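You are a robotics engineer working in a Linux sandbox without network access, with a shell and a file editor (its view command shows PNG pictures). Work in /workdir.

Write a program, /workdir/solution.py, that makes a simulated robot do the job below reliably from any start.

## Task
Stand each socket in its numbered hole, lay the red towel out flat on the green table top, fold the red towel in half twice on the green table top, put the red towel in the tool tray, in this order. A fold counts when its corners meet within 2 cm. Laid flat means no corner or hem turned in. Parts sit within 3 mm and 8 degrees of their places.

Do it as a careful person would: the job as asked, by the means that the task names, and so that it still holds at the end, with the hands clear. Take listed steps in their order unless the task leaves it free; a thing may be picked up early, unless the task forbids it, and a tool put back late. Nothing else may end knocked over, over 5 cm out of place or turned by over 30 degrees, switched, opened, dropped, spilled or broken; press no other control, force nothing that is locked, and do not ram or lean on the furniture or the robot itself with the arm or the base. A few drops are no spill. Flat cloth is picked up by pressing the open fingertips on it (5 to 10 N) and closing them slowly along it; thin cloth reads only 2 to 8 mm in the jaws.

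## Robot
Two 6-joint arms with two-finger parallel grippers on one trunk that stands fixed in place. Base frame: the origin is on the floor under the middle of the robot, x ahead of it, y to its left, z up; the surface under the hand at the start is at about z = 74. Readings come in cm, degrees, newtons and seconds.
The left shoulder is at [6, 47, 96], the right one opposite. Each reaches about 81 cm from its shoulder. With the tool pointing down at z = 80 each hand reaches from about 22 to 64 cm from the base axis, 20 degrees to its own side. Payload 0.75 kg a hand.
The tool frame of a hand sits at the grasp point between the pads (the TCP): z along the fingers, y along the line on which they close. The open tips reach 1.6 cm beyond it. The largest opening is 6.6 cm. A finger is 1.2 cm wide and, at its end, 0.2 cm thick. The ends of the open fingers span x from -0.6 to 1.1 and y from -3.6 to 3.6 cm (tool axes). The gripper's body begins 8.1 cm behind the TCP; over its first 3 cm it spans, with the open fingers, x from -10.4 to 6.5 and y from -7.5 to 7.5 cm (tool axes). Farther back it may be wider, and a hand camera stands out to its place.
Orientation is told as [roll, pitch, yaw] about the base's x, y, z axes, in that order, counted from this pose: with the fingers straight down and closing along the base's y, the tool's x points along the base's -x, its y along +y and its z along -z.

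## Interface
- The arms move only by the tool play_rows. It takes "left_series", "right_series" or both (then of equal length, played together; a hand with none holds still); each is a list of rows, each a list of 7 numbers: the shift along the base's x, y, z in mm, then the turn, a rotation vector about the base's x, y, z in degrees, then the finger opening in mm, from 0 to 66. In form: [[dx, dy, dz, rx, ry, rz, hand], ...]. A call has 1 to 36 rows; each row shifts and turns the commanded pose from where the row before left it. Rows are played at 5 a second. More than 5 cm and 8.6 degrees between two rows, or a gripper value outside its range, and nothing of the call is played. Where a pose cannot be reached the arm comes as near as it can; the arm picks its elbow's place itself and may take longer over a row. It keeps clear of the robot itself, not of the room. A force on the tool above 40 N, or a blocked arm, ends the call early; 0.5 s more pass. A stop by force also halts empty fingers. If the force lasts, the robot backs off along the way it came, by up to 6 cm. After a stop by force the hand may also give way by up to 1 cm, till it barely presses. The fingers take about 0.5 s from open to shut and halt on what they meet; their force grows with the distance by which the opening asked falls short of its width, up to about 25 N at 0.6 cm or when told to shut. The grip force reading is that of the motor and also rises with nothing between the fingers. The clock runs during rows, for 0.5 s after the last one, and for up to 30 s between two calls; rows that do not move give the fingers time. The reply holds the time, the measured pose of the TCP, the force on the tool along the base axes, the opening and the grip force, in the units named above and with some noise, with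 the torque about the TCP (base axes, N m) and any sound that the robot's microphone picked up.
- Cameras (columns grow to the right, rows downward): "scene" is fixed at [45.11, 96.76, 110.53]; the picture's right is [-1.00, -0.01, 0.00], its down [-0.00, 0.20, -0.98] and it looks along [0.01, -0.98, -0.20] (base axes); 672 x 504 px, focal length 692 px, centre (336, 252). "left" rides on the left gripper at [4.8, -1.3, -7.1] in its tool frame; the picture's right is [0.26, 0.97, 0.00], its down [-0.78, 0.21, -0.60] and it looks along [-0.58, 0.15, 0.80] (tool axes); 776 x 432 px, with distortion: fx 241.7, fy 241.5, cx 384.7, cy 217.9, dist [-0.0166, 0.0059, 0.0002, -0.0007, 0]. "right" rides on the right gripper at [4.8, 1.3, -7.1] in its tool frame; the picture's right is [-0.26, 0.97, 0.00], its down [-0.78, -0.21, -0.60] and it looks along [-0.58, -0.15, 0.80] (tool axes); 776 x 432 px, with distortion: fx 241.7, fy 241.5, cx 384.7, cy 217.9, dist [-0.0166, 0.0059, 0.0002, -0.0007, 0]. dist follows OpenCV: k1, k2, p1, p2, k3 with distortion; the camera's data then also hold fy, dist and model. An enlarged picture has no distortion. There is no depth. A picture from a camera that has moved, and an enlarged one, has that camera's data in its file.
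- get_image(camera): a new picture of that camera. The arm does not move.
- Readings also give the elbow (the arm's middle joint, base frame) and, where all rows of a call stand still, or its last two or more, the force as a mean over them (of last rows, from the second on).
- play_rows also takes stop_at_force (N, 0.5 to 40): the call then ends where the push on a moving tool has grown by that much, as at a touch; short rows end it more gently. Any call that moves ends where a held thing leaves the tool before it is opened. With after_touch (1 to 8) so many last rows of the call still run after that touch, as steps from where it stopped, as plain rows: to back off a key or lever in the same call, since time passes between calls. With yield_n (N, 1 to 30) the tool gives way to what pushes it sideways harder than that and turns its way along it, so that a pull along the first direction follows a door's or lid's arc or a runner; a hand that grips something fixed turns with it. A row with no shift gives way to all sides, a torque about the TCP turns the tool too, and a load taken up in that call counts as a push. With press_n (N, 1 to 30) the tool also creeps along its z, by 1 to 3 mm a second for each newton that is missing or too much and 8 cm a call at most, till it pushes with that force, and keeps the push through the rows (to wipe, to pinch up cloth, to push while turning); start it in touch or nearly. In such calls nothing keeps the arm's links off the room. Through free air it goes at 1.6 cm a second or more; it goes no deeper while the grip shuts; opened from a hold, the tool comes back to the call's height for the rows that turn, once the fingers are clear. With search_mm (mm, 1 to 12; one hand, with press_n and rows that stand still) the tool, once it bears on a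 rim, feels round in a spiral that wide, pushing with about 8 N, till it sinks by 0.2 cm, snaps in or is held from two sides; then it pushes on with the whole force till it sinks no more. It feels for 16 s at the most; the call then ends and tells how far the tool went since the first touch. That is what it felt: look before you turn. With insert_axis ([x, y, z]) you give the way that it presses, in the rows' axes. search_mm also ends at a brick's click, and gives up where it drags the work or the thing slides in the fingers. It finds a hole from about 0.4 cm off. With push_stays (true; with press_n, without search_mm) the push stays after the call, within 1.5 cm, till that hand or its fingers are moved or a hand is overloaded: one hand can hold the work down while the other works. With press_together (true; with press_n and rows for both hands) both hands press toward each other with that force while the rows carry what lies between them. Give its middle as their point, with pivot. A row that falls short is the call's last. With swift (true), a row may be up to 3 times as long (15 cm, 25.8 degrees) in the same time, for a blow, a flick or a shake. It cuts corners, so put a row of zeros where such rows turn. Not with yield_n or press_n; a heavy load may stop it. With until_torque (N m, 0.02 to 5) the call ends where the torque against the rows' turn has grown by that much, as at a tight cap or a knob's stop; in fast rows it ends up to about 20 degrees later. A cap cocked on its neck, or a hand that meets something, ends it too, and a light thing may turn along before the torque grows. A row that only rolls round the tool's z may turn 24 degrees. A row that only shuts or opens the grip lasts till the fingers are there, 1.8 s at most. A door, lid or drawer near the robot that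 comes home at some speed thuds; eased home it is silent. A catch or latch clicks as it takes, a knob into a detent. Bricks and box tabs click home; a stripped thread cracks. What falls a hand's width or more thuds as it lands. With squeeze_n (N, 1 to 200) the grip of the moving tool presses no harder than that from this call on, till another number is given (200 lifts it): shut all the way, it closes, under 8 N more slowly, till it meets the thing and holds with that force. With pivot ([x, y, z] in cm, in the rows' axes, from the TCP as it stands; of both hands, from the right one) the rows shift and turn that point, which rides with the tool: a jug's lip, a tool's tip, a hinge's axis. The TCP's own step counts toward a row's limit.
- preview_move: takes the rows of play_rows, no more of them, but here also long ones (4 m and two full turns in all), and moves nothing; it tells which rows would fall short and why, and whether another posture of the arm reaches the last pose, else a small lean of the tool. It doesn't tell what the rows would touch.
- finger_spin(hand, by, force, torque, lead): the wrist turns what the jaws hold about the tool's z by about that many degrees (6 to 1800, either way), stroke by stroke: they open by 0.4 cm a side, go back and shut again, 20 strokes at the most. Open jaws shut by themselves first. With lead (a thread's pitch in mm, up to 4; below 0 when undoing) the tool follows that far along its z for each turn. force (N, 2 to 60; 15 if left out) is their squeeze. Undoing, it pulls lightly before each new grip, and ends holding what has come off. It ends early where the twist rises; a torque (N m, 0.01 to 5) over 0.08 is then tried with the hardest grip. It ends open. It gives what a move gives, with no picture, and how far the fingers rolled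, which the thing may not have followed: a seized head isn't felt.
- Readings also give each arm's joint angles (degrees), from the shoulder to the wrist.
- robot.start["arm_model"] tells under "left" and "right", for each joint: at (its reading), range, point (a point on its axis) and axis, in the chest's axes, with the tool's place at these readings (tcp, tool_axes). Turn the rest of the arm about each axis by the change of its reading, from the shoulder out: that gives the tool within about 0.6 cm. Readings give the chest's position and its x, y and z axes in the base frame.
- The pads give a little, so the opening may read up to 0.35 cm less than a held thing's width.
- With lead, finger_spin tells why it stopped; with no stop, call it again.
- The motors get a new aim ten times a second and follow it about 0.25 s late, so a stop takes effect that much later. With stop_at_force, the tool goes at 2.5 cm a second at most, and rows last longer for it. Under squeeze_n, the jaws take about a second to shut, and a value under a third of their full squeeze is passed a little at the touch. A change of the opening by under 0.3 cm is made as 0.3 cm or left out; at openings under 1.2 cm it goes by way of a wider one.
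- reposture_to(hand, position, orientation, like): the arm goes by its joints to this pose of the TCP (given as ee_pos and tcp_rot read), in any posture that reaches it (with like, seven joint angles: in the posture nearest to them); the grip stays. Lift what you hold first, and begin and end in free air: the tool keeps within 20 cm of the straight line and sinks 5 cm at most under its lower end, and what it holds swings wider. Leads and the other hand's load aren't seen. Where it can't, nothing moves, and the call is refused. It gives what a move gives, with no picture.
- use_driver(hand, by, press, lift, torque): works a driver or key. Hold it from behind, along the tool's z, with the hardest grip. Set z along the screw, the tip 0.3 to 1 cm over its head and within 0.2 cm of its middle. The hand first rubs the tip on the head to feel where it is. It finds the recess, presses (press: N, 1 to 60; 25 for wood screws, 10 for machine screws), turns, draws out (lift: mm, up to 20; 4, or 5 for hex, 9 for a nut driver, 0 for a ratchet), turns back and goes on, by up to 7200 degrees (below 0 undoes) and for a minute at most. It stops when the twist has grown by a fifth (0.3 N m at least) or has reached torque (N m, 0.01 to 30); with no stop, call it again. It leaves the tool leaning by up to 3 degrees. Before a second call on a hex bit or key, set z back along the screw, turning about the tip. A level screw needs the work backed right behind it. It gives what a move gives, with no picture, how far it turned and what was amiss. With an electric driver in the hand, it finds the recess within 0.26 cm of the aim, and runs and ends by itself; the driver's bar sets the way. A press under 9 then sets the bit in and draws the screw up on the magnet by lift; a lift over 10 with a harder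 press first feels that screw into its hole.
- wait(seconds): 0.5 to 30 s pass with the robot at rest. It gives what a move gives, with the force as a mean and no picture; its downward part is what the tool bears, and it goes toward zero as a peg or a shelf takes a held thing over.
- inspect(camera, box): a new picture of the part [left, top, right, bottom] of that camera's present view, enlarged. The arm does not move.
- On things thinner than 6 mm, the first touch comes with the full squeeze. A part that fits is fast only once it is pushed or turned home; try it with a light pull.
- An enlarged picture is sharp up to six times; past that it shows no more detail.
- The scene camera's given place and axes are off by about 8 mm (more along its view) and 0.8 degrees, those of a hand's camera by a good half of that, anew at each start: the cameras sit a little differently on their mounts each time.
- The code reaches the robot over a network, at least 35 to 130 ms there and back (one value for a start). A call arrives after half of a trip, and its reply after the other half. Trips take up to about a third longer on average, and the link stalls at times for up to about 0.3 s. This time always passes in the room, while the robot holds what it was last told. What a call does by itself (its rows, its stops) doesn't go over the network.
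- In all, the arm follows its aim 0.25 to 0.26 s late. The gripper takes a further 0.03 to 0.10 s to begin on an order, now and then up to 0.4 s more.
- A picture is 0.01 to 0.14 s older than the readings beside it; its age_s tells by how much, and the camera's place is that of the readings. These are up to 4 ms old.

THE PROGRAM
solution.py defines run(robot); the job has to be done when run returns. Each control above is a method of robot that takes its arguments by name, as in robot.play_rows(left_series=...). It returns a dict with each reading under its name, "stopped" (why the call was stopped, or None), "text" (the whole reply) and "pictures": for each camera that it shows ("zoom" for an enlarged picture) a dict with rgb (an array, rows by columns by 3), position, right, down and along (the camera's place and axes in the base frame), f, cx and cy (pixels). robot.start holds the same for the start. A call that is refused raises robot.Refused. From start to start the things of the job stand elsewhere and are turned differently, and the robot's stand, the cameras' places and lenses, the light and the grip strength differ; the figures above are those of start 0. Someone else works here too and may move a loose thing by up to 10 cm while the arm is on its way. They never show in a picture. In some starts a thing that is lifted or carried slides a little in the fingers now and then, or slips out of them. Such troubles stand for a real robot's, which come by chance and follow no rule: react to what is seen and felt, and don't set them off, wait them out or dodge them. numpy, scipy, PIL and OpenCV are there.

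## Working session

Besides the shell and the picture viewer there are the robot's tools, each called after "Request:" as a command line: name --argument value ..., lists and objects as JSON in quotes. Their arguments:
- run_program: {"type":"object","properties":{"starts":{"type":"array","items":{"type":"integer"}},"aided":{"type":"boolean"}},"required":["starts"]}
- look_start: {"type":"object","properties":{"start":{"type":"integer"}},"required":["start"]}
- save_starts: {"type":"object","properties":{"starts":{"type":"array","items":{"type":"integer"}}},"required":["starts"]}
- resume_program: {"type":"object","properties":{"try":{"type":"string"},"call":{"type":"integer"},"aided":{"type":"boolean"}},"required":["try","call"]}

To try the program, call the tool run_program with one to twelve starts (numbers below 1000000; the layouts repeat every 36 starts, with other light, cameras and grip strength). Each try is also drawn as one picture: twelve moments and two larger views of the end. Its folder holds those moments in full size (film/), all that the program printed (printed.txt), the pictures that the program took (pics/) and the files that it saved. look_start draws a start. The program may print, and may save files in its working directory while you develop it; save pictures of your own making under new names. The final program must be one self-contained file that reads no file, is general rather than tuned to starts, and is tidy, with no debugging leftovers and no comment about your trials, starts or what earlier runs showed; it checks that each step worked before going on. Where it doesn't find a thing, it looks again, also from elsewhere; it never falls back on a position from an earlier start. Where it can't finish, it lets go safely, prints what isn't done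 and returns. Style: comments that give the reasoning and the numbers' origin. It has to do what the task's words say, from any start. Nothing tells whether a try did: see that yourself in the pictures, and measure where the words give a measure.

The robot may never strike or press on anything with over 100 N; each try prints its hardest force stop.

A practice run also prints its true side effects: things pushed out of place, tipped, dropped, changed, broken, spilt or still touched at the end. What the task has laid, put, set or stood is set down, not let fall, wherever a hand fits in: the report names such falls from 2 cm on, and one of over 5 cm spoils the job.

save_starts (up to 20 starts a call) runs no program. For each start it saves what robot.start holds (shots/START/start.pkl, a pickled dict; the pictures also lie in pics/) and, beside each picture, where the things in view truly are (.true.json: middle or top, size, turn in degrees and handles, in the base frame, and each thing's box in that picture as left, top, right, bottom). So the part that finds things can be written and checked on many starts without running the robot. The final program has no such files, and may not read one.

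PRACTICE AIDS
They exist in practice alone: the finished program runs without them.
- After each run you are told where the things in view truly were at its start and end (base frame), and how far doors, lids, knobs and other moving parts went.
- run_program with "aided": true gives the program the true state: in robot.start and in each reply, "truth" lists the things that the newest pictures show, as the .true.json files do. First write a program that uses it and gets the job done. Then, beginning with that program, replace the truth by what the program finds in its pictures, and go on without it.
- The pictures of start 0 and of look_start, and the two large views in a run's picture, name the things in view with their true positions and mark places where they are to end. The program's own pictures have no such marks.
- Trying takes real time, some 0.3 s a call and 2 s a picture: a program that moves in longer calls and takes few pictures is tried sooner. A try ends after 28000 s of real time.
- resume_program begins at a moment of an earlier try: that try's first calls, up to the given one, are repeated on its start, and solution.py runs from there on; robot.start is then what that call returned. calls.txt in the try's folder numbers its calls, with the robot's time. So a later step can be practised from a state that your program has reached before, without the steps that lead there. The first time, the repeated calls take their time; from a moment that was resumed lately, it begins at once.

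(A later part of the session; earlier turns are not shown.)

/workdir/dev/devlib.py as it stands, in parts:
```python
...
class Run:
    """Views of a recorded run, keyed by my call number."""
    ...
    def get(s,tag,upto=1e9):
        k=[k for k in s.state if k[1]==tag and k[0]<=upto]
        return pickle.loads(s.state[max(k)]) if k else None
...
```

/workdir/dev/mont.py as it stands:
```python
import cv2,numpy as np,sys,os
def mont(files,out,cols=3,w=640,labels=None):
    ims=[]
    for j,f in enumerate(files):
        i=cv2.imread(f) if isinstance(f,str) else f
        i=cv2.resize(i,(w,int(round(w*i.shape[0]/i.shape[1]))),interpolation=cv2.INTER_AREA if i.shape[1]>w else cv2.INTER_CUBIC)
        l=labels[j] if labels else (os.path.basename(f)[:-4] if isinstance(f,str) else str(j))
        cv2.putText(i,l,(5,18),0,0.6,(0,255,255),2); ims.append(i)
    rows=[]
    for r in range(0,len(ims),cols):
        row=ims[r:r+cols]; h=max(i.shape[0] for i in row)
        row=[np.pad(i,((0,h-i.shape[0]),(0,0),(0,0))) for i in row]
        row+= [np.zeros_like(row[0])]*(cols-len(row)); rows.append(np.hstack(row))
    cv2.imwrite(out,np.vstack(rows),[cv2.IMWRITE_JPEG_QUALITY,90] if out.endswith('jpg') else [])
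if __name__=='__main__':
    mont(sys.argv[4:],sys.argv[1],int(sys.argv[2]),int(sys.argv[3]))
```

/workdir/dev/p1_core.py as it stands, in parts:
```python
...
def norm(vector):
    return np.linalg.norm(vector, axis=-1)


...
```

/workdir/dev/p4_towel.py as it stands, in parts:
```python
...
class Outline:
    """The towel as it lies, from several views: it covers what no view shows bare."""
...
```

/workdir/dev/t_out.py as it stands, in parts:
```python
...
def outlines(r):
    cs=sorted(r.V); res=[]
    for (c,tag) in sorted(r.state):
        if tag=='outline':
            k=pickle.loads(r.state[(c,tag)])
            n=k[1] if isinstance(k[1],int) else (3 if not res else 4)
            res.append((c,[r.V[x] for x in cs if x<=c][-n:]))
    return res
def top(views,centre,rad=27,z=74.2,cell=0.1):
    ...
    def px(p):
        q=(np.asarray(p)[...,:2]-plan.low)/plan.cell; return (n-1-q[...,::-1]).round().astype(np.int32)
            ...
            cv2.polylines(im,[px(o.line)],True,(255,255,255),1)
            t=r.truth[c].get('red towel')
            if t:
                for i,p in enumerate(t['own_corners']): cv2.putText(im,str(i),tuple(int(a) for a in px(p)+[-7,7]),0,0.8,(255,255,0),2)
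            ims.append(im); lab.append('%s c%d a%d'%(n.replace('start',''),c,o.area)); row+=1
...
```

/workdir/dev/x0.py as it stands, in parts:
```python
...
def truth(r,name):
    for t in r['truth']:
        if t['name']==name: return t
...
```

View /workdir/v/a.jpg

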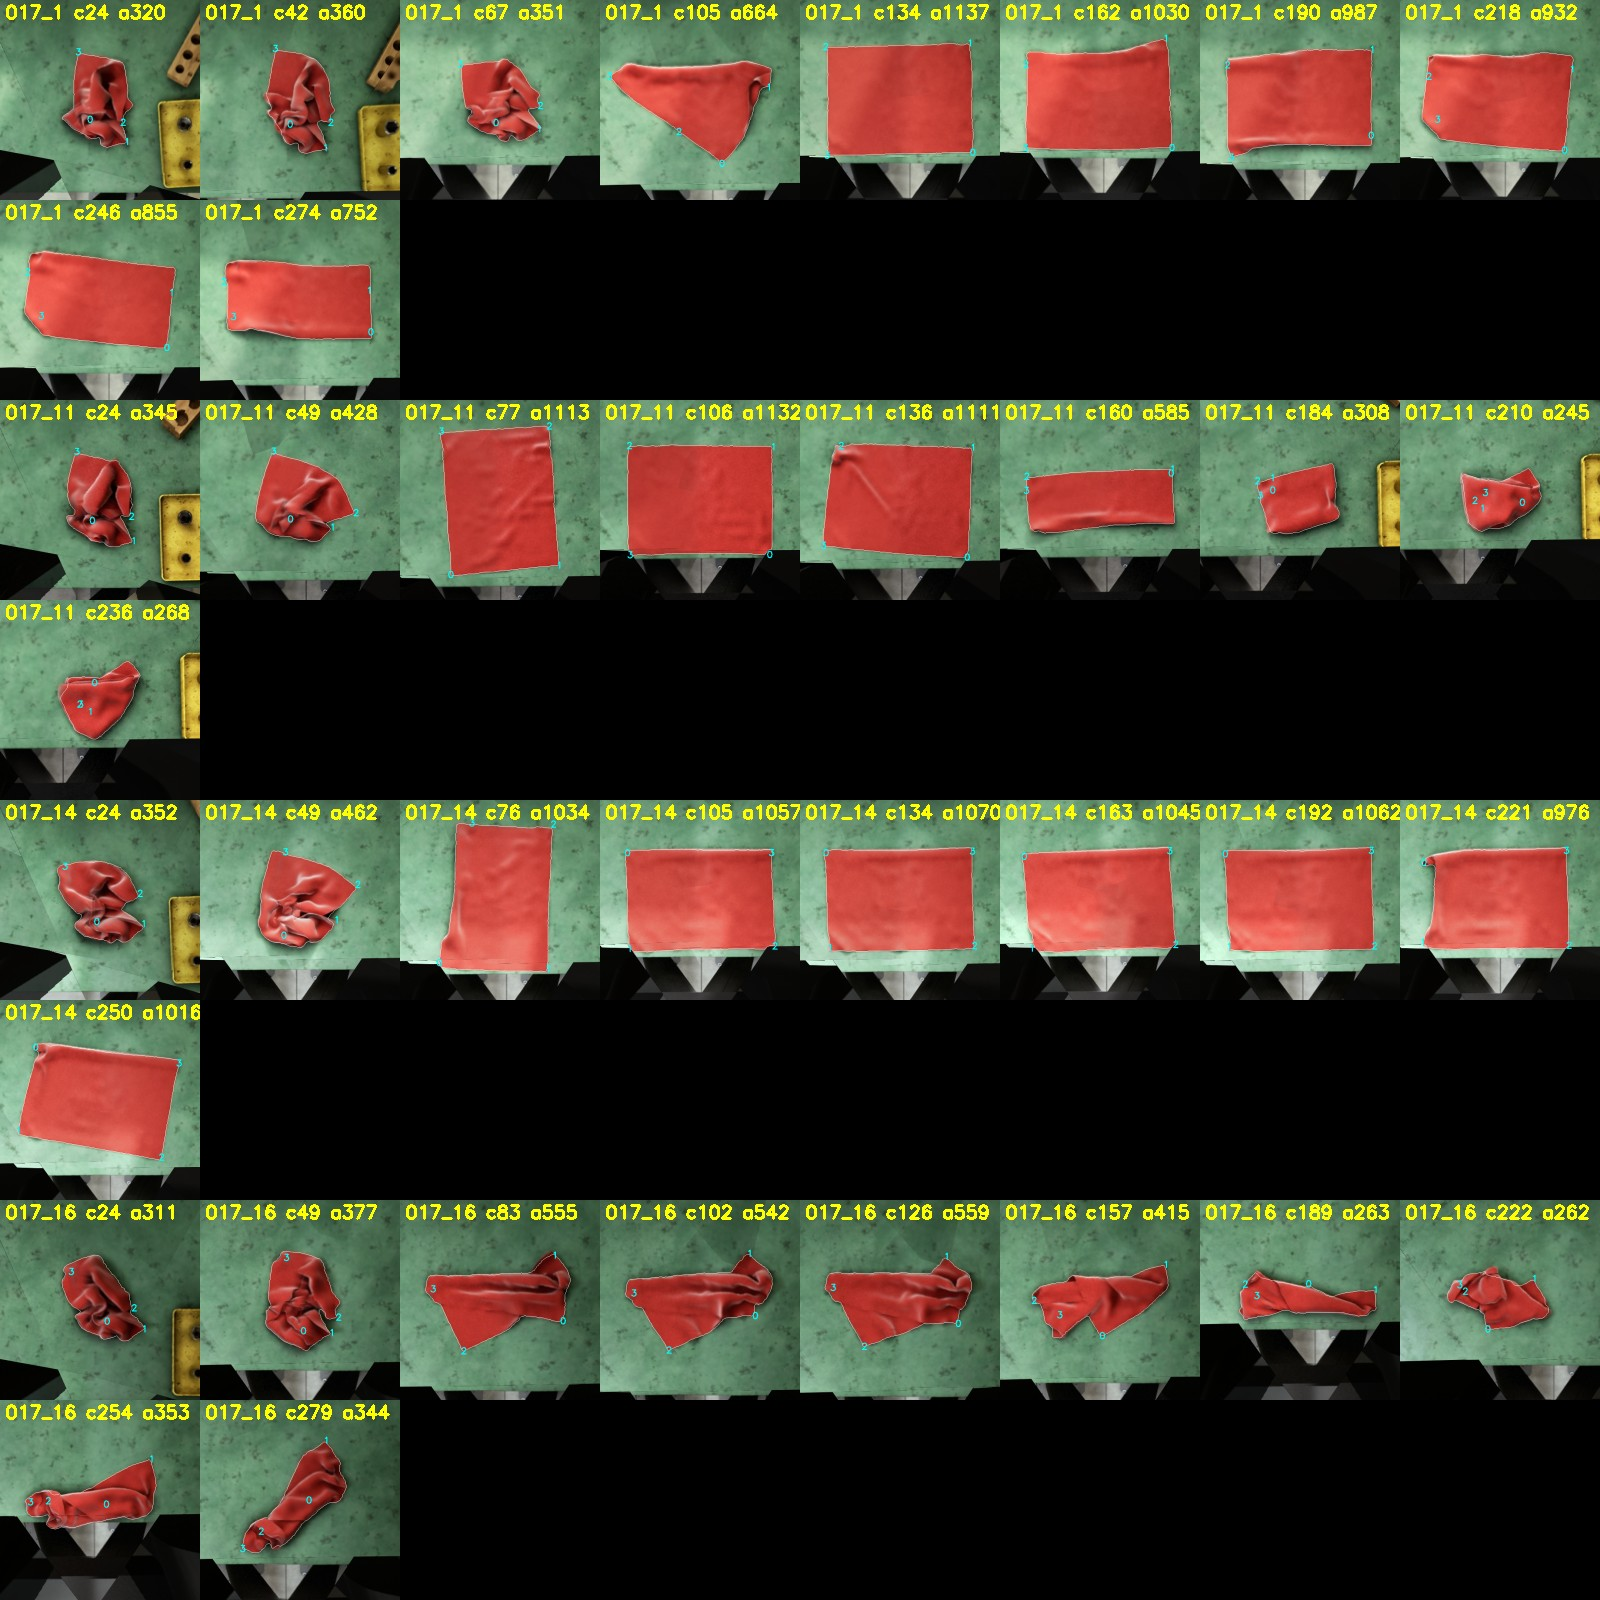

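```bash
cd /workdir/dev; python3 t_out.py 10 017_start0 017_start5 017_start20 017_start26 017_start33 017_start8 2>&1 | tail -3
```

```text
(no output)
```

View /workdir/v/a.jpg

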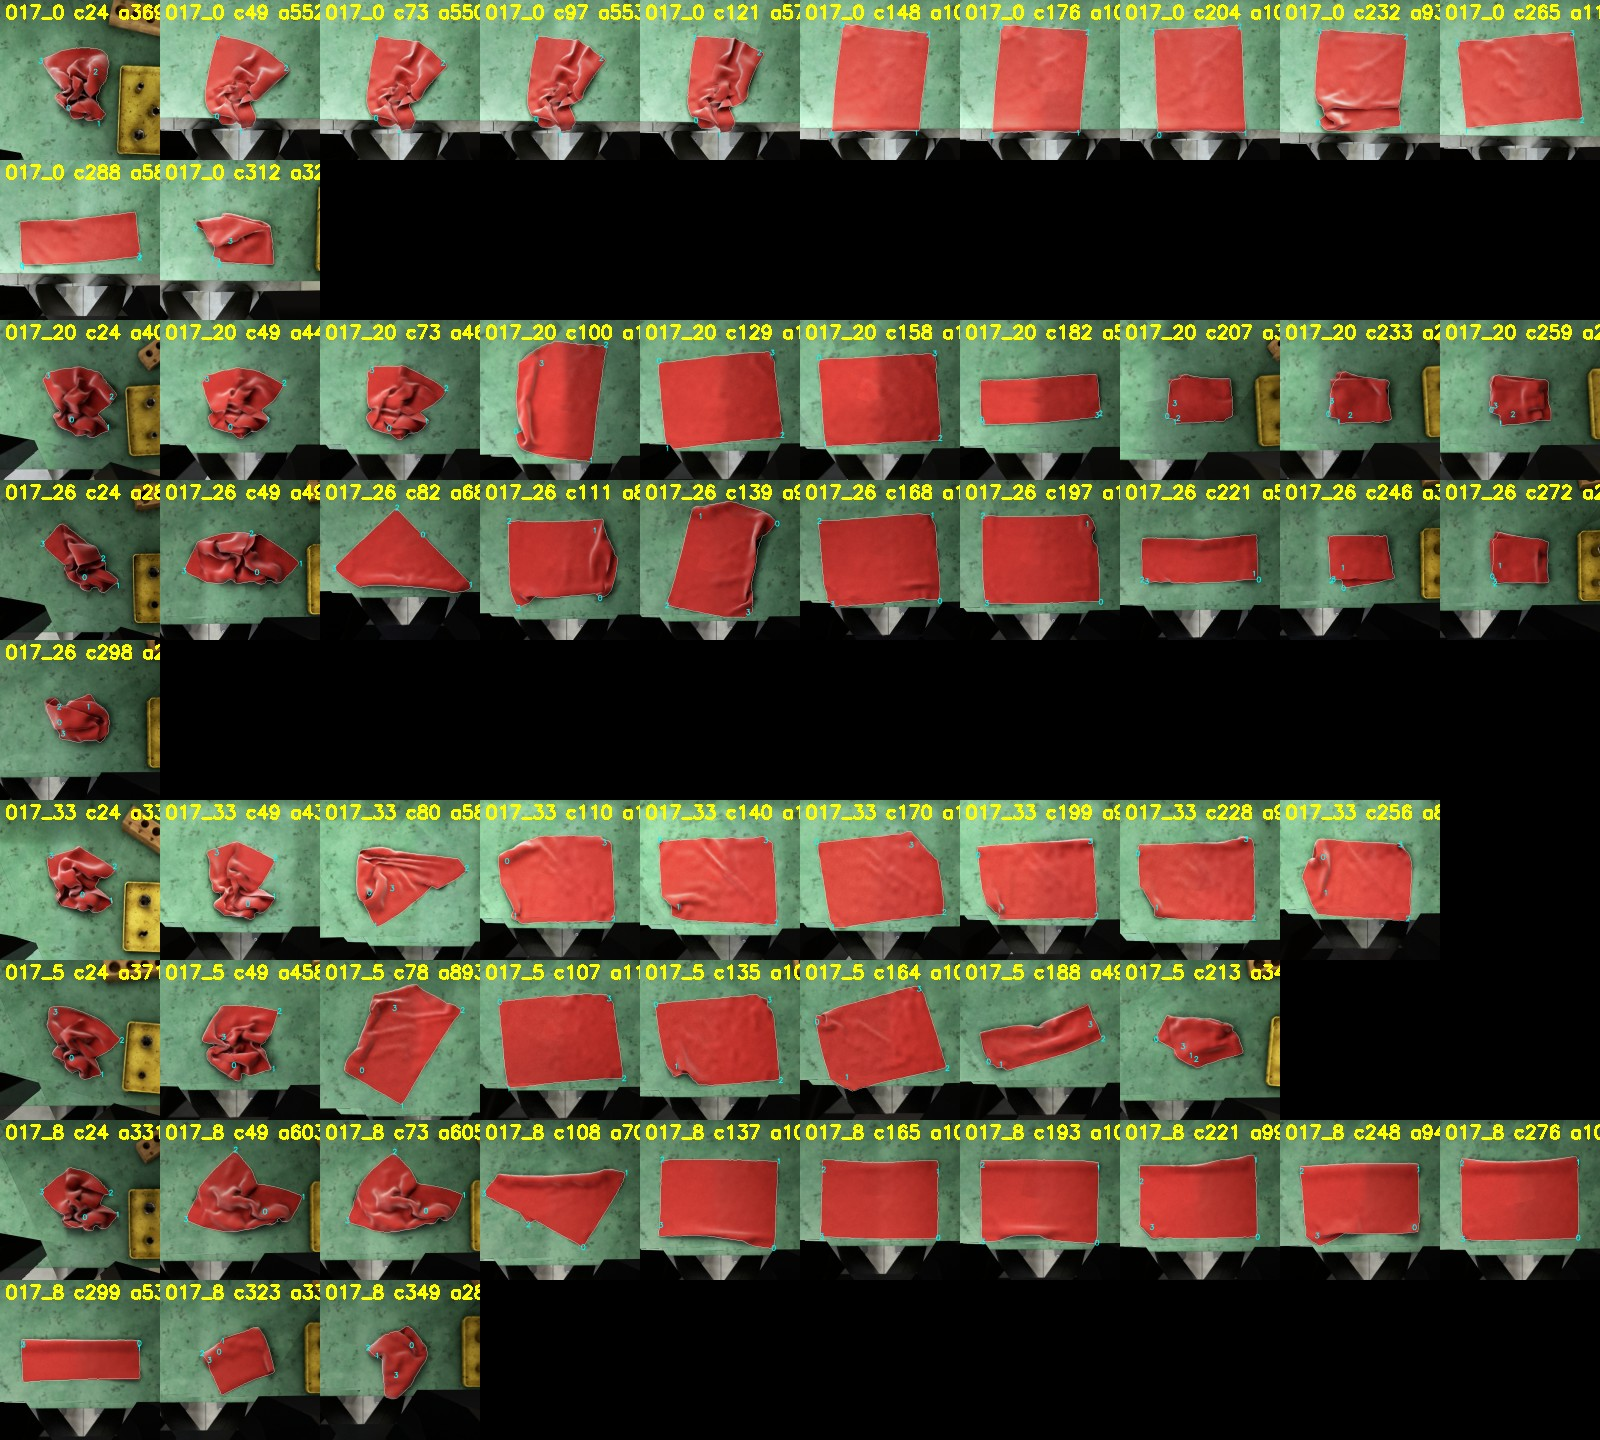

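```bash
cd /workdir/dev; cat > t_hang.py <<'E'
from devlib import *
from mont import mont
import sys
ims=[];lab=[]
for n in sys.argv[1:]:
    r=Run(n)
    for c,(name,a,rep) in enumerate(r.log):
        if name=='get_image' and a['camera']=='scene':
            im=cv2.imread(r.files[c]); ims.append(cv2.resize(im[170:400,200:480],(448,368))); lab.append('%s c%d'%(n[4:],c))
            im=cv2.imread(r.files[c+1]); ims.append(cv2.resize(im[:,200:726],(448,368))); lab.append('')
mont(ims,'/workdir/v/a.jpg',6,266,lab)
E
python3 t_hang.py 017_start{0,20,11,26,8}; grep -A12 FOLD2 ../runs/017_start{0,20}/notes.txt -h | cut -c1-200 | grep -v '^ '
```

```text
[c288 t456 w1237] FOLD2 w 6.50 f 6.00 sweep False off 2.00
[c295 t475 w1280] pinch ('right', 4, 10, 0.62, 0.22, 25.5)
[c295 t475 w1280] pinched 78.70 [[34.6, 20.7, 74.1], [34.0, 19.1, 74.2], [37.0, -17.4, 74.2], [37.5, -17.0, 74.1]] 0.47
[c297 t478 w1293] up 95.10 [[42.2, 6.2, 74.1], [38.9, 4.2, 74.1], [37.3, 0.0, 74.1], [44.4, -4.5, 74.1]] 0.12
[c297 t478 w1293] 0.22
[c300 t479 w1302] hanging 94.20 [[42.2, 6.2, 74.1], [38.7, 3.8, 74.1], [37.7, 1.9, 74.6], [44.6, -4.5, 74.1]] 0.13
[c302 t484 w1319] down 78.00 [[48.5, 4.9, 74.1], [38.2, -0.9, 74.1], [36.3, -3.3, 74.1], [44.0, -6.9, 74.1]] 0.28
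[c303 t486 w1321] opened 78.20 [[48.4, 4.9, 74.1], [38.1, -0.9, 74.1], [36.3, -3.2, 74.1], [44.0, -6.9, 74.1]] 0.29
[c304 t487 w1324] left 78.20 [[48.4, 4.9, 74.1], [38.1, -0.9, 74.1], [36.3, -3.2, 74.1], [44.0, -6.9, 74.1]] 0.29
[c312 t496 w1337] OUTLINE area 321 middle [ 44.54 -10.2 ] [18.45 14.85] [15.8  25.64] [0.1  1.15 0.52 1.36]
[c312 t496 w1337] seen 78.20 [[48.4, 4.9, 74.1], [38.1, -0.9, 74.1], [36.3, -3.2, 74.1], [44.0, -6.9, 74.1]] 0.29
[c312 t496 w1337] MEET fold2 a [10.3  5.8] [ 7.7 -3.7] b [ 4.4 11.8] [1.8 2.3] max 14.56 z [74.1 74.1 74.1 74.1]
--
[c182 t292 w839] FOLD2 w 6.50 f 6.00 sweep True off 2.00
[c189 t307 w872] pinch ('right', 3, 10, 0.9, 0.29, 27.5)
[c189 t307 w872] pinched 80.50 [[37.4, 17.1, 74.1], [36.3, 15.8, 74.4], [38.7, -18.0, 74.9], [38.2, -16.9, 75.0]] 0.43
[c191 t310 w886] up 96.40 [[40.0, 0.2, 74.3], [38.7, 0.2, 76.4], [38.4, -2.0, 75.8], [40.5, -0.6, 74.6]] 0.08
[c191 t310 w886] 0.29
[c194 t311 w893] hanging 94.80 [[40.0, 0.3, 74.1], [38.4, 1.9, 74.8], [38.1, -1.5, 74.3], [41.2, -0.8, 74.1]] 0.08
[c196 t317 w917] down 78.30 [[39.0, -2.5, 74.1], [37.1, -4.8, 74.3], [38.3, -6.4, 74.1], [43.4, -5.2, 74.1]] 0.25
[c197 t318 w921] opened 78.20 [[39.0, -2.5, 74.1], [37.1, -4.7, 74.3], [38.3, -6.4, 74.1], [43.3, -5.2, 74.1]] 0.26
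[c199 t322 w934] left 77.50 [[39.2, -4.8, 74.1], [37.2, -7.4, 74.2], [38.5, -8.5, 74.1], [43.5, -7.3, 74.1]] 0.27
[c207 t330 w949] OUTLINE area 315 middle [ 44.78 -15.89] [16.88 13.78] [22.9  20.19] [2.29 1.98 1.32 0.17]
[c207 t330 w949] seen 77.50 [[39.2, -4.8, 74.1], [37.2, -7.4, 74.2], [38.5, -8.5, 74.1], [43.5, -7.3, 74.1]] 0.27
[c207 t330 w949] MEET fold2 a [2.  2.6] [5.  1.2] b [-4.3  2.5] [-1.3  1.1] max 6.30 z [74.1 74.2 74.1 74.1]
[c207 t330 w949] STOW w 6.50 f 10.00 along False
```

View /workdir/v/a.jpg

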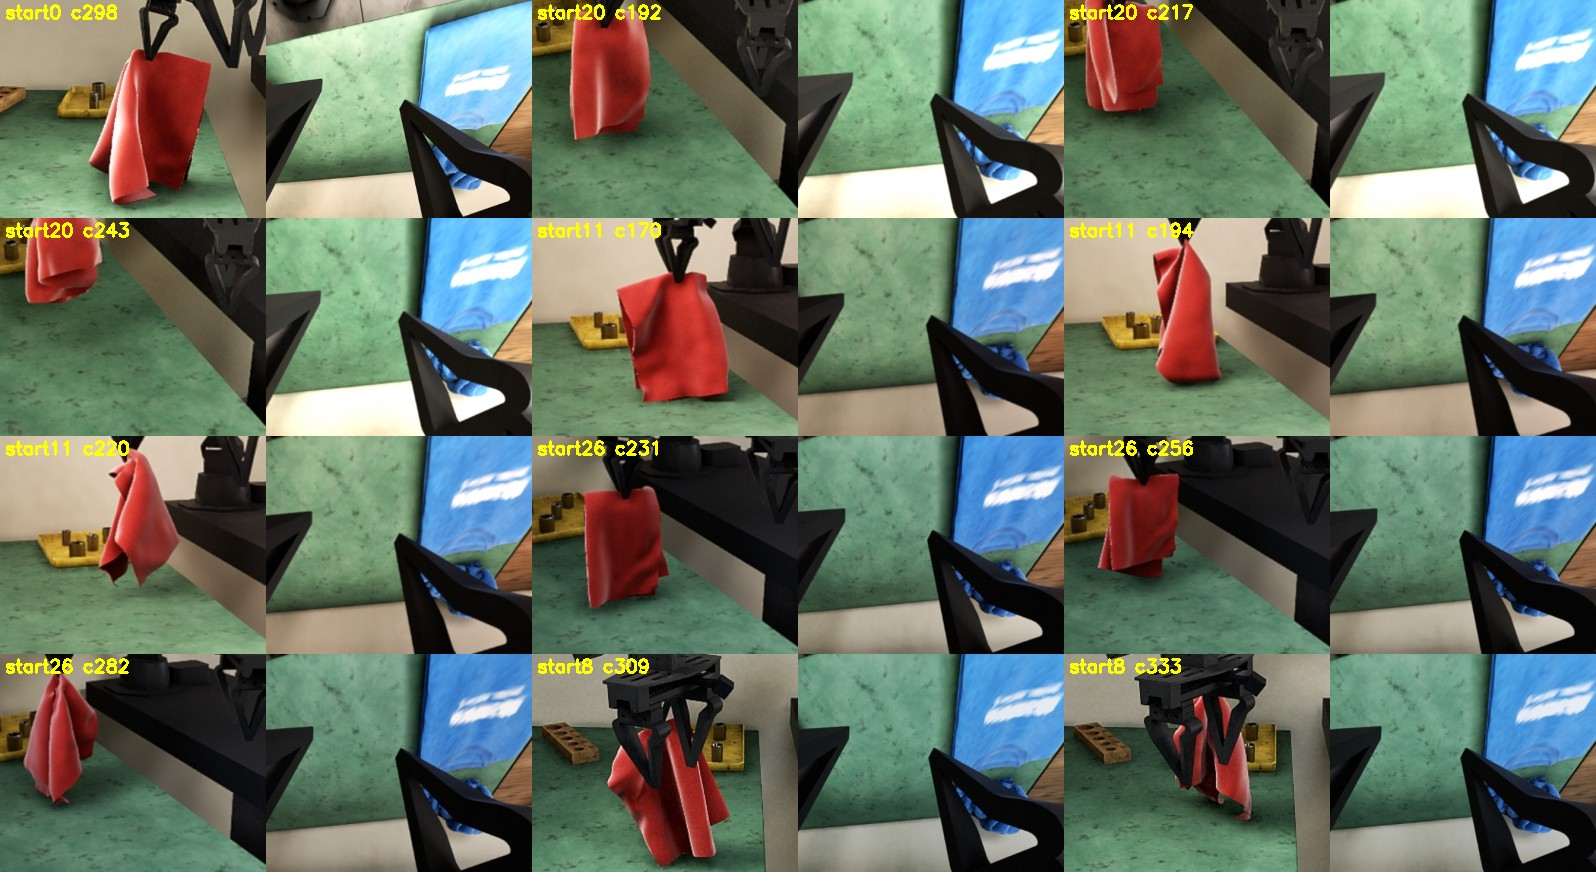

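```bash
cd /workdir/runs; for s in 2 5 8 11 20 26; do echo == $s; grep -A8 -E "FOLD2" 017_start$s/notes.txt | grep -E "pinch |up |down " | cut -d] -f2- | sed 's/, /,/g'; grep -A1 STOW 017_start$s/notes.txt | cut -d] -f2- | tr '\n' ' '; echo; done; which gcc cc g++ clang; python3 -c "import mujoco" ; python3 -c "import numba"; pip list 2>/dev/null | head -30
```

```text
== 2
 pinch ('right',0,0,0.46,0.38,4.2)
 up 94.80 [[44.6,3.8,74.1],[45.6,3.6,74.1],[45.6,-0.7,74.1],[46.5,-0.5,78.6]] 0.09
 down 77.70 [[44.5,-0.7,74.3],[45.2,-0.9,74.1],[45.3,-4.8,74.1],[43.5,-12.1,75.5]] 0.24
 STOW w 5.00 f 6.00 along True  pinch ('right', 96, 0, 0.87, 0.18, 32.7) 
== 5
 pinch ('right',13,10,0.28,0.23,5.5)
 up 94.10 [[43.1,11.8,75.6],[40.8,4.9,74.5],[37.9,1.6,75.8],[42.6,4.4,74.1]] 0.13
 down 78.10 [[44.9,8.7,75.1],[40.0,-2.5,74.7],[38.7,-4.3,74.1],[43.5,-0.6,74.1]] 0.29

== 8
 pinch ('right',0,5,0.7,0.28,20.9)
 up 96.30 [[42.0,-1.5,75.5],[43.9,0.4,74.9],[39.8,5.3,74.1],[40.8,3.1,74.7]] 0.11
 down 78.90 [[42.0,-4.8,74.5],[45.8,-6.1,75.3],[41.5,0.8,74.1],[39.4,-1.8,75.9]] 0.29
 STOW w 5.00 f 10.00 along True  pinch ('right', 110, 0, 0.53, 0.2, 21.2) 
== 11
 pinch ('right',4,0,0.88,0.8,16.8)
 up 94.30 [[42.1,-1.4,74.1],[45.3,-0.7,74.8],[45.2,3.8,74.1],[41.4,4.4,74.1]] 0.10
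 down 77.70 [[42.8,-3.6,74.1],[46.1,-3.6,74.1],[45.3,0.5,74.1],[41.4,-0.2,74.1]] 0.27
 STOW w 5.00 f 10.00 along True  pinch ('right', 99, 0, 0.96, 0.24, 6.4) --  STOW w 5.00 f 6.00 along True  pinch ('right', 100, 0, 0.86, 0.44, 20.8) 
== 20
 pinch ('right',3,10,0.9,0.29,27.5)
 up 96.40 [[40.0,0.2,74.3],[38.7,0.2,76.4],[38.4,-2.0,75.8],[40.5,-0.6,74.6]] 0.08
 down 78.30 [[39.0,-2.5,74.1],[37.1,-4.8,74.3],[38.3,-6.4,74.1],[43.4,-5.2,74.1]] 0.25
 STOW w 6.50 f 10.00 along False  pinch ('right', 0, 0, 0.83, 0.68, 19.1) --  STOW w 6.50 f 6.00 along True  pinch ('right', 88, 0, 0.32, 0.29, 26.9) 
== 26
 pinch ('right',0,0,0.37,0.34,28.5)
 up 94.80 [[33.6,0.8,76.9],[37.6,-0.8,75.4],[37.0,1.6,74.1],[36.8,1.7,75.6]] 0.07
 down 77.20 [[32.1,-7.5,74.1],[39.0,-7.3,74.3],[34.6,-3.2,74.1],[35.0,-3.8,74.4]] 0.27
 STOW w 5.00 f 10.00 along False  pinch ('right', 4, 0, 0.81, 0.37, 28.4) --  STOW w 6.50 f 10.00 along True  pinch ('right', 88, 0, 0.25, 0.25, 5.1) which: no gcc in (/usr/local/sbin:/usr/local/bin:/usr/sbin:/usr/bin:/sbin:/bin)
which: no cc in (/usr/local/sbin:/usr/local/bin:/usr/sbin:/usr/bin:/sbin:/bin)
which: no g++ in (/usr/local/sbin:/usr/local/bin:/usr/sbin:/usr/bin:/sbin:/bin)
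which: no clang in (/usr/local/sbin:/usr/local/bin:/usr/sbin:/usr/bin:/sbin:/bin)
Traceback (most recent call last):
  File "<string>", line 1, in <module>
    import numba
ModuleNotFoundError: No module named 'numba'
```

```bash
cd /tmp; python3 -c "import mujoco; print(getattr(mujoco,'__version__',None), hasattr(mujoco,'MjModel'))"; echo rc=$?; nproc; python3 -V
```

```text
3.10.0 True
rc=0
2
Python 3.13.15
```

```bash
cd /workdir/dev; cat > t_pin.py <<'E'
from devlib import *
from mont import mont
import sys,re
ims=[];lab=[]
for arg in sys.argv[1:]:
    n,lo,hi=arg.split(':'); r=Run(n)
    skip=set()
    for (c,tag) in r.state:
        if tag=='outline': skip|=set(sorted(x for x in r.V if x<=c)[-4:])
    for c in sorted(r.V):
        if int(lo)<=c<=int(hi) and c not in skip:
            im=cv2.imread(r.files[c]); ims.append(im[90:400,190:590]); lab.append('%s c%d %s'%(n[9:],c,r.V[c].arm.name[0]))
mont(ims,'/workdir/v/a.jpg',8,200,lab)
E
python3 t_pin.py 017_start11:78:136 017_start14:77:134 017_start20:101:158 017_start5:79:135 017_start33:81:140 017_start1:106:162; grep -hE "CHOSEN|spread|eased|hanging|down|pressed|opened|seen" ../runs/017_start14/notes.txt | sed -n 17,34p | sed 's/, /,/g' | cut -c1-150
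```

```text
[c92 t156 w451] down 76.50 [[53.0,20.4,74.1],[30.1,16.8,74.1],[27.7,-16.3,74.2],[53.2,-18.6,74.1]] 0.86
[c94 t160 w467] pressed 75.70 [[52.9,20.4,74.1],[29.8,17.1,74.1],[27.6,-16.0,74.7],[52.9,-18.8,74.1]] 0.87
[c95 t162 w475] opened 75.40 [[52.5,19.7,74.1],[26.7,19.8,74.1],[27.2,-20.2,74.8],[52.5,-19.2,74.1]] 0.93
[c105 t174 w496] seen 75.40 [[52.4,19.6,74.1],[26.5,19.0,74.1],[27.2,-20.2,74.9],[52.4,-19.3,74.1]] 0.91
[c105 t174 w496] CHOSEN 2.69 [52.85 19.88] 0.94 0 [ 53.01 -19.43] 0.89 3 best 2.69
[c113 t185 w539] spread True 0 2 -2
[c118 t195 w599] eased 29.04 38.63 0.40 0.46
[c119 t198 w618] hanging 106.10 [[22.6,16.5,103.1],[20.7,20.2,83.1],[20.4,-18.3,82.0],[22.4,-13.8,102.2]] 0.19
[c121 t205 w655] down 76.70 [[56.8,16.7,74.1],[31.4,19.9,74.1],[31.5,-19.6,74.1],[56.7,-15.3,74.1]] 0.86
[c123 t208 w668] pressed 75.80 [[56.8,16.9,74.0],[31.4,19.9,74.1],[31.6,-19.6,74.1],[56.8,-15.6,74.1]] 0.86
[c124 t210 w678] opened 74.80 [[56.6,20.9,74.0],[30.9,19.8,74.1],[31.2,-19.4,74.1],[56.7,-19.1,74.1]] 0.93
[c134 t221 w701] seen 75.10 [[56.4,20.8,74.1],[30.8,19.7,74.1],[31.3,-19.3,74.1],[56.8,-18.7,74.1]] 0.92
[c134 t221 w701] CHOSEN 2.53 [30.18 19.78] 0.85 1 [ 30.77 -19.05] 0.87 2 best 2.53
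[c142 t232 w730] spread False 0 0 0
[c147 t242 w764] eased 28.09 37.69 0.26 0.23
[c148 t245 w774] hanging 105.10 [[71.6,20.8,80.2],[68.7,15.3,101.4],[68.5,-12.0,101.9],[64.8,-17.5,80.2]] 0.20
[c150 t252 w805] down 76.70 [[51.4,22.2,74.1],[27.7,16.4,74.1],[27.6,-14.6,74.1],[52.9,-17.3,74.1]] 0.87
[c152 t255 w815] pressed 75.60 [[51.1,22.4,74.1],[27.7,16.6,74.1],[27.6,-14.8,74.1],[52.7,-17.1,74.1]] 0.87
```

View /workdir/v/a.jpg

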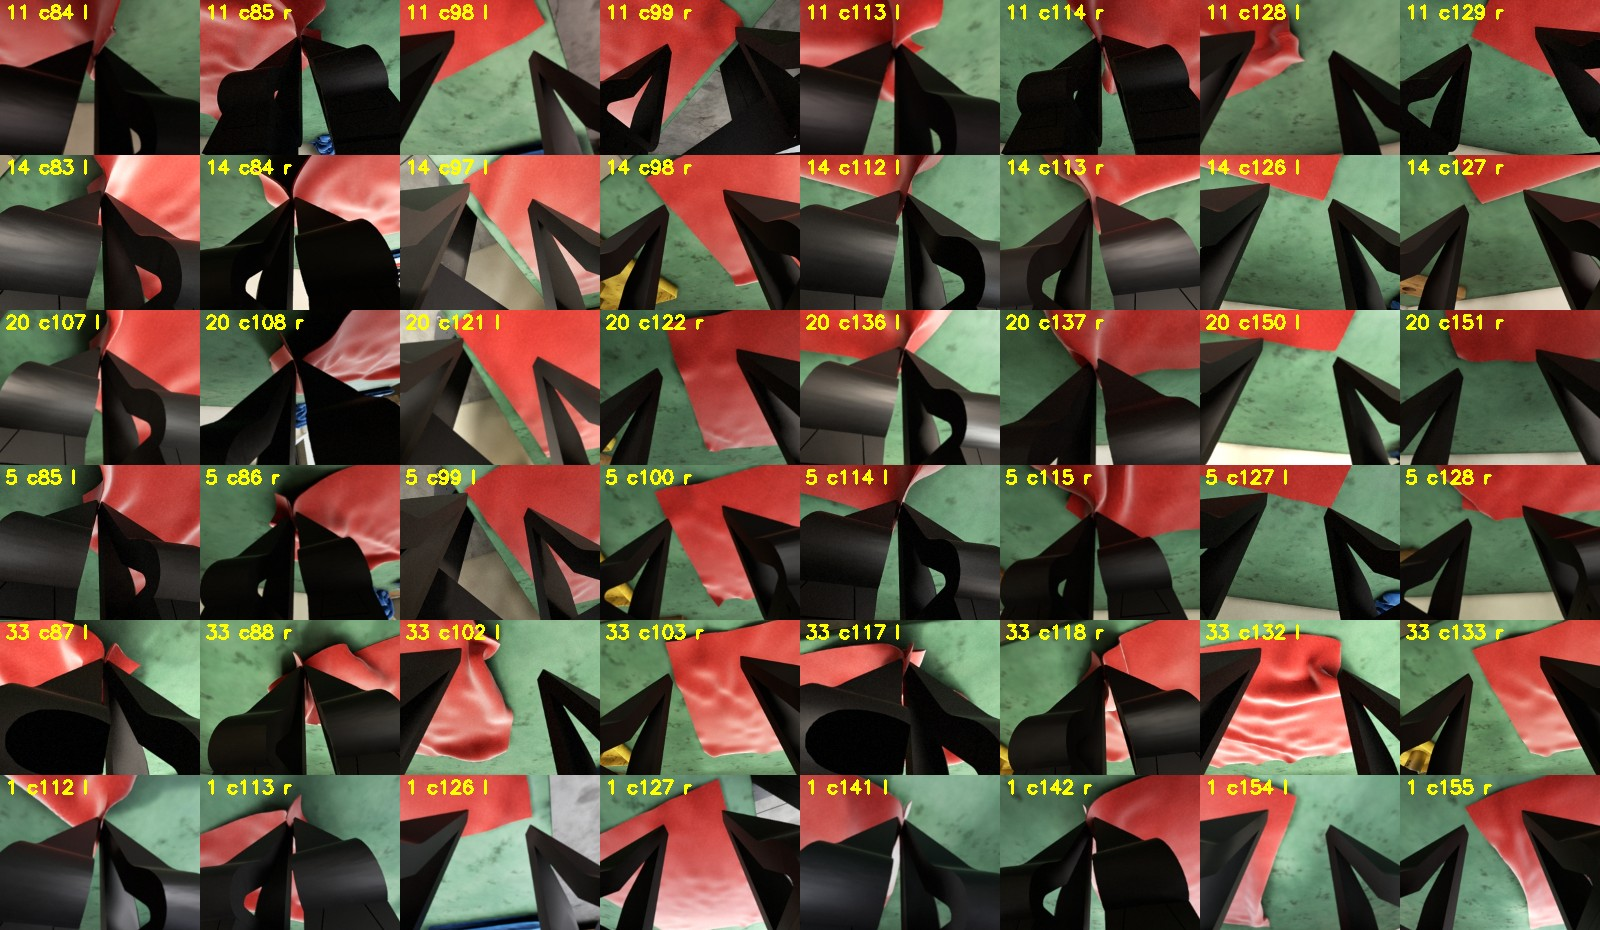

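```bash
cd /workdir/dev; python3 - <<'E'
from t_out import *
ims=[];lab=[]
for n,c in (('017_start14',76),('017_start14',105),('017_start33',140),('017_start5',135),('017_start26',197),('017_start0',265)):
    r=Run(n)
    v=dict(outlines(r))[c]; o=Outline(v); im,px=top(v,o.middle,rad=23,cell=0.085)
    g=im[...,2].astype(np.float32); m=(im[...,2]>1.5*im[...,1])
    im=np.clip((im.astype(np.float32)-np.median(g[m]))[...,2:]*3+128,0,255).astype(np.uint8).repeat(3,2)
    t=r.truth[c].get('red towel')
    for i,p in enumerate(t['own_corners']): cv2.putText(im,str(i),tuple(int(a) for a in px(p)+[-7,7]),0,0.8,(0,255,0),2)
    ims.append(im); lab.append('%s c%d'%(n,c))
mont(ims,'/workdir/v/a.jpg',3,480,lab)
E
```

```text
(no output)
```

View /workdir/v/a.jpg

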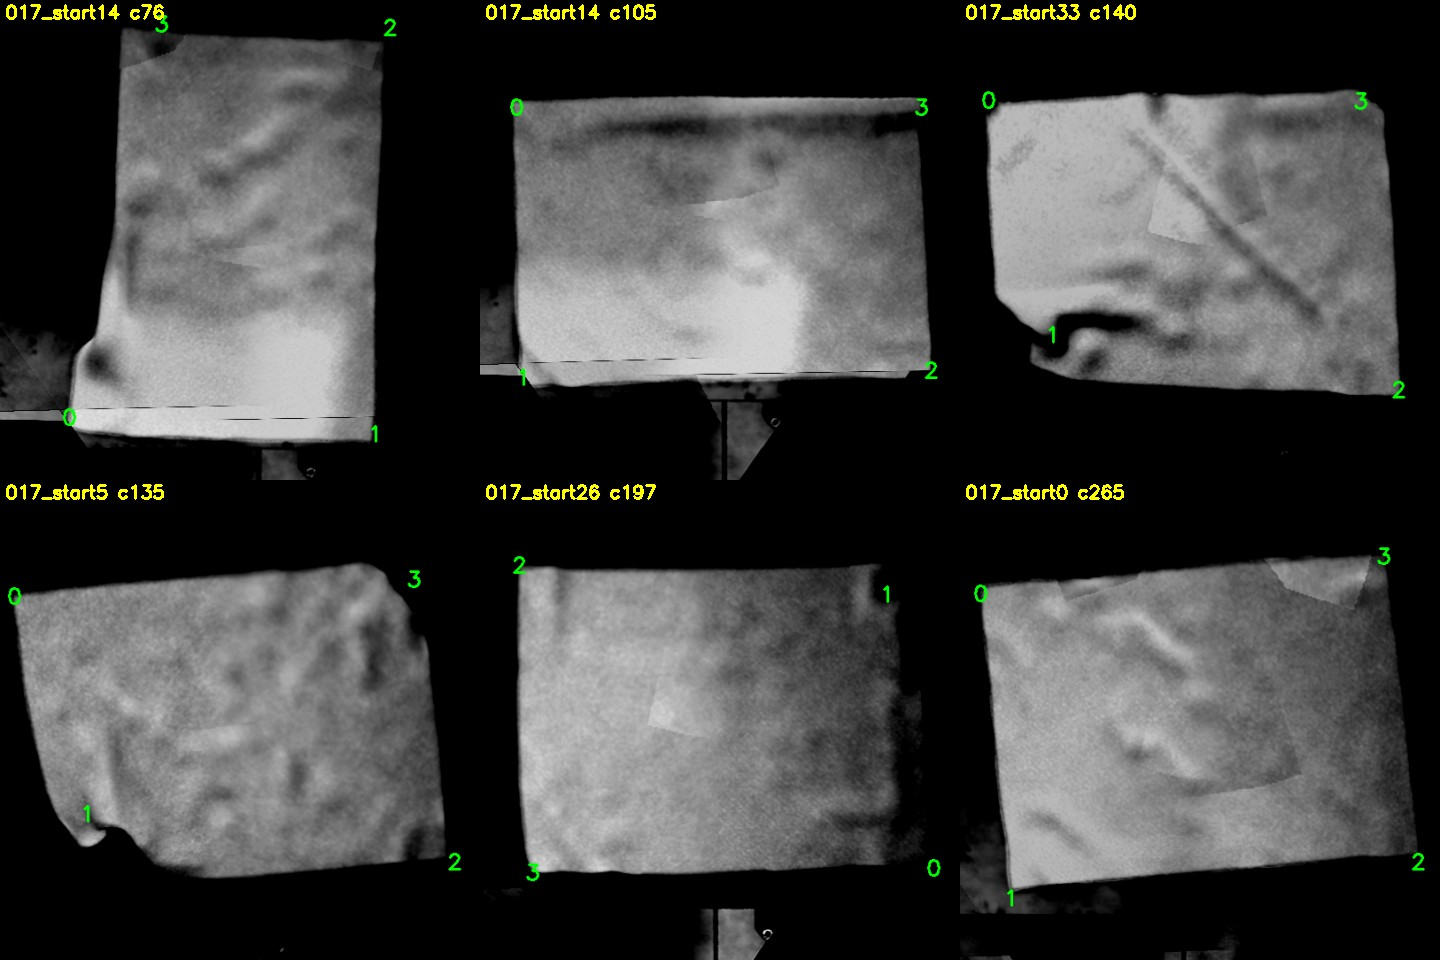

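```bash
cd /workdir/dev; python3 - <<'E'
from devlib import *
import glob,os
np.set_printoptions(precision=1,suppress=True,linewidth=200)
rows=[]
for d in sorted(glob.glob('/workdir/runs/017_*')):
    st=pickle.load(open(d+'/state.pkl','rb')); mode=open(d+'/notes.txt').read().split('MODE')[1].split()[0]
    for (c,tag),v in sorted(st.items()):
        if tag.startswith('grip'):
            g=pickle.loads(v); 
            if np.linalg.norm(g['gather'])==0: continue
            rows.append((d[-7:],mode,g['opening'],c,g['arm'][0],g['tilt'],g['shut'],g['lifted'],g['off'],g['short'],g['heading'],g['gather'],g['shuttip']-np.r_[g['place'],74]))
import collections
S=collections.Counter((r[1],r[2],r[7]>0.1) for r in rows); print(sorted(S.items()))
S=collections.Counter((r[5],r[7]>0.1) for r in rows); print(sorted(S.items()))
for r in rows:
    if r[7]<=0.1: print(*r[:9],'%.1f'%r[9],int(r[10]*57.3),r[11],r[12])
print('mean follow', np.mean([r[12][:2]@r[11]/(r[11]@r[11]) for r in rows]), 'off', np.percentile([np.linalg.norm(r[8][:2]) for r in rows],[50,90,100]))
print(np.percentile([r[8][2] for r in rows],[0,10,50,90,100]),np.percentile([r[9] for r in rows],[0,10,50,90,100]))
E
grep -h "STOPPED\|KEY" ../runs/017_*/notes.txt | cut -c1-140 | head; grep -hE "CHOSEN|spread|eased|pinch |OUTL" ../runs/017_start16/notes.txt | cut -c1-130 | head -16
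```

```text
[(('-45.00', np.float64(4.8), False), 2), (('-45.00', np.float64(4.8), True), 31), (('-45.00', np.float64(6.0), True), 34), (('0.00', np.float64(4.8), False), 3), (('0.00', np.float64(4.8), True), 13), (('0.00', np.float64(6.0), True), 7), (('45.00', np.float64(4.8), False), 3), (('45.00', np.float64(4.8), True), 49), (('45.00', np.float64(5.0), True), 1), (('45.00', np.float64(6.0), False), 1), (('45.00', np.float64(6.0), True), 23), (('45.00', np.float64(6.5), True), 1)]
[((0, False), 8), ((0, True), 117), ((5, True), 7), ((10, True), 6), ((15, True), 5), ((20, True), 4), ((25, False), 1), ((25, True), 11), ((30, True), 6), ((35, True), 3)]
_start0 45.00 4.8 56 r 0 0.0 0.0 [0.4 0.2 0.3] 1.1 -45 [1.7 1.7] [2.2 2.  0.3]
_start0 45.00 4.8 80 r 0 0.0 0.0 [0.2 0.2 0.3] 1.1 -39 [1.5 1.8] [1.9 2.1 0.3]
_start0 45.00 4.8 104 r 0 1.22 0.0 [0.2 0.1 0.3] 1.2 -36 [1.4 1.9] [1.3 1.4 0.3]
_start1 -45.00 4.8 31 r 0 0.14 0.0 [0.3 0.4 0.2] 1.0 44 [ 1.7 -1.7] [ 2.  -0.8  0.3]
start16 0.00 4.8 89 l 0 0.02 0.0 [ 0.2 -0.3  0.1] 0.7 54 [ 2.  -1.4] [ 2.3 -1.8  0.1]
start16 0.00 4.8 90 r 0 0.0 0.0 [0.4 0.3 0.2] 0.9 -42 [1.6 1.8] [2.1 2.  0.1]
start16 0.00 4.8 108 l 0 0.0 0.0 [ 0.3 -0.3  0.1] 0.8 -93 [ 2.4 -0.1] [ 2.6 -0.7  0.1]
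start20 45.00 6.0 55 l 0 1.48 0.0 [ 0.5 -0.4  0.2] 1.1 35 [ 1.7 -2.4] [ 1.7 -2.3  0.3]
_start8 -45.00 4.8 56 r 25 0.0 0.0 [0.4 0.4 0.7] 1.4 72 [-2.3  0.7] [-1.9  0.9  0.7]
mean follow 0.9337435213148689 off [0.4 0.6 0.9]
[-0.   0.1  0.2  0.6  0.8] [0.3 0.5 1.  1.3 1.6]
[c102 t154 w349] KEY right hand out of reach, approached as far as the arm can row 6 (row 6: joint 2 at its end (1 is at the shoulder); shor
[c126 t186 w428] KEY right hand out of reach, approached as far as the arm can row 4 (row 4: joint 2 at its end (1 is at the shoulder); shor
[c153 t231 w571] KEY right hand out of reach, approached as far as the arm can row 5 (row 5: joint 2 at its end (1 is at the shoulder); shor
[c181 t276 w688] KEY left hand out of reach, approached as far as the arm can row 7 (row 7: joint 2 at its end (1 is at the shoulder); short
[c31 t50 w98] STOPPED stopped in row 4 (right hand): the held thing left the tool; the commanded pose is now the measured one
[c89 t138 w386] STOPPED stopped in row 4 (left hand): the held thing left the tool; the commanded pose is now the measured one
[c205 t307 w933] STOPPED stopped in row 4 (right hand): the held thing left the tool; the commanded pose is now the measured one
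[c227 t337 w1022] STOPPED stopped in row 6 (left hand): the held thing left the tool; the commanded pose is now the measured one
[c227 t337 w1022] KEY right hand out of reach, approached as far as the arm can row 5 (row 5: joint 2 at its end (1 is at the shoulder); sho
[c93 t144 w401] STOPPED stopped in row 4 (left hand): the held thing left the tool; the commanded pose is now the measured one
[c24 t36 w71] OUTLINE area 311 middle [ 52.71 -14.07] [21.04 25.63] [16.45 12.87] [2.4  2.44 1.65 0.88]
[c31 t50 w103] pinch ('right', 5, 0, 1.24, 1.04, 19.2)
[c49 t72 w171] OUTLINE area 377 middle [44.17  1.32] [22.83 26.33] [16.2  21.79] [1.5  2.51 3.51 7.48]
[c49 t72 w171] CHOSEN 0.14 [57.19  5.55] 0.15 3 [34.81 -6.69] 0.45 1 best 0.14
[c55 t84 w210] pinch ('left', -68, 15, 0.2, 0.2, 24.2) ('right', -17, 0, 0.88, 0.76, 8.8)
[c57 t84 w213] spread True 76 7 58
[c67 t101 w271] eased 31.24 38.48 0.22 0.70
[c83 t126 w358] OUTLINE area 555 middle [49.69  0.87] [23.27  8.59] [29.8 40.7] [0.03 2.   0.33 0.89]
[c83 t126 w358] CHOSEN 1.02 [35.87 10.84] 0.98 2 [ 44.01 -15.73] 0.72 0 best 1.02
[c89 t138 w386] pinch ('left', 54, 0, 0.02, 0.0, 0.1) ('right', -42, 0, 0.0, 0.0, 18.7)
[c102 t152 w408] OUTLINE area 542 middle [50.82  1.07] [23.79  8.85] [30.38 41.65] [0.12 2.9  1.67 0.87]
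[c102 t152 w408] CHOSEN 0.87 [37.15  9.5 ] 0.83 2 [ 63.15 -12.12] 0.82 1 best 0.87
[c108 t164 w442] pinch ('left', -93, 0, 0.0, 0.0, 19.0) ('right', 87, 25, 0.28, 0.26, 4.9)
[c126 t182 w489] OUTLINE area 559 middle [51.25  1.03] [23.46 11.37] [27.72 42.48] [0.27 3.18 1.13 1.38]
[c126 t182 w489] CHOSEN 0.74 [38.64 10.68] 0.69 2 [ 62.5  -11.22] 0.76 1 best 0.74
[c132 t195 w529] pinch ('left', -96, 0, 0.46, 0.16, 24.3) ('right', 93, 30, 0.22, 0.22, 23.8)
```

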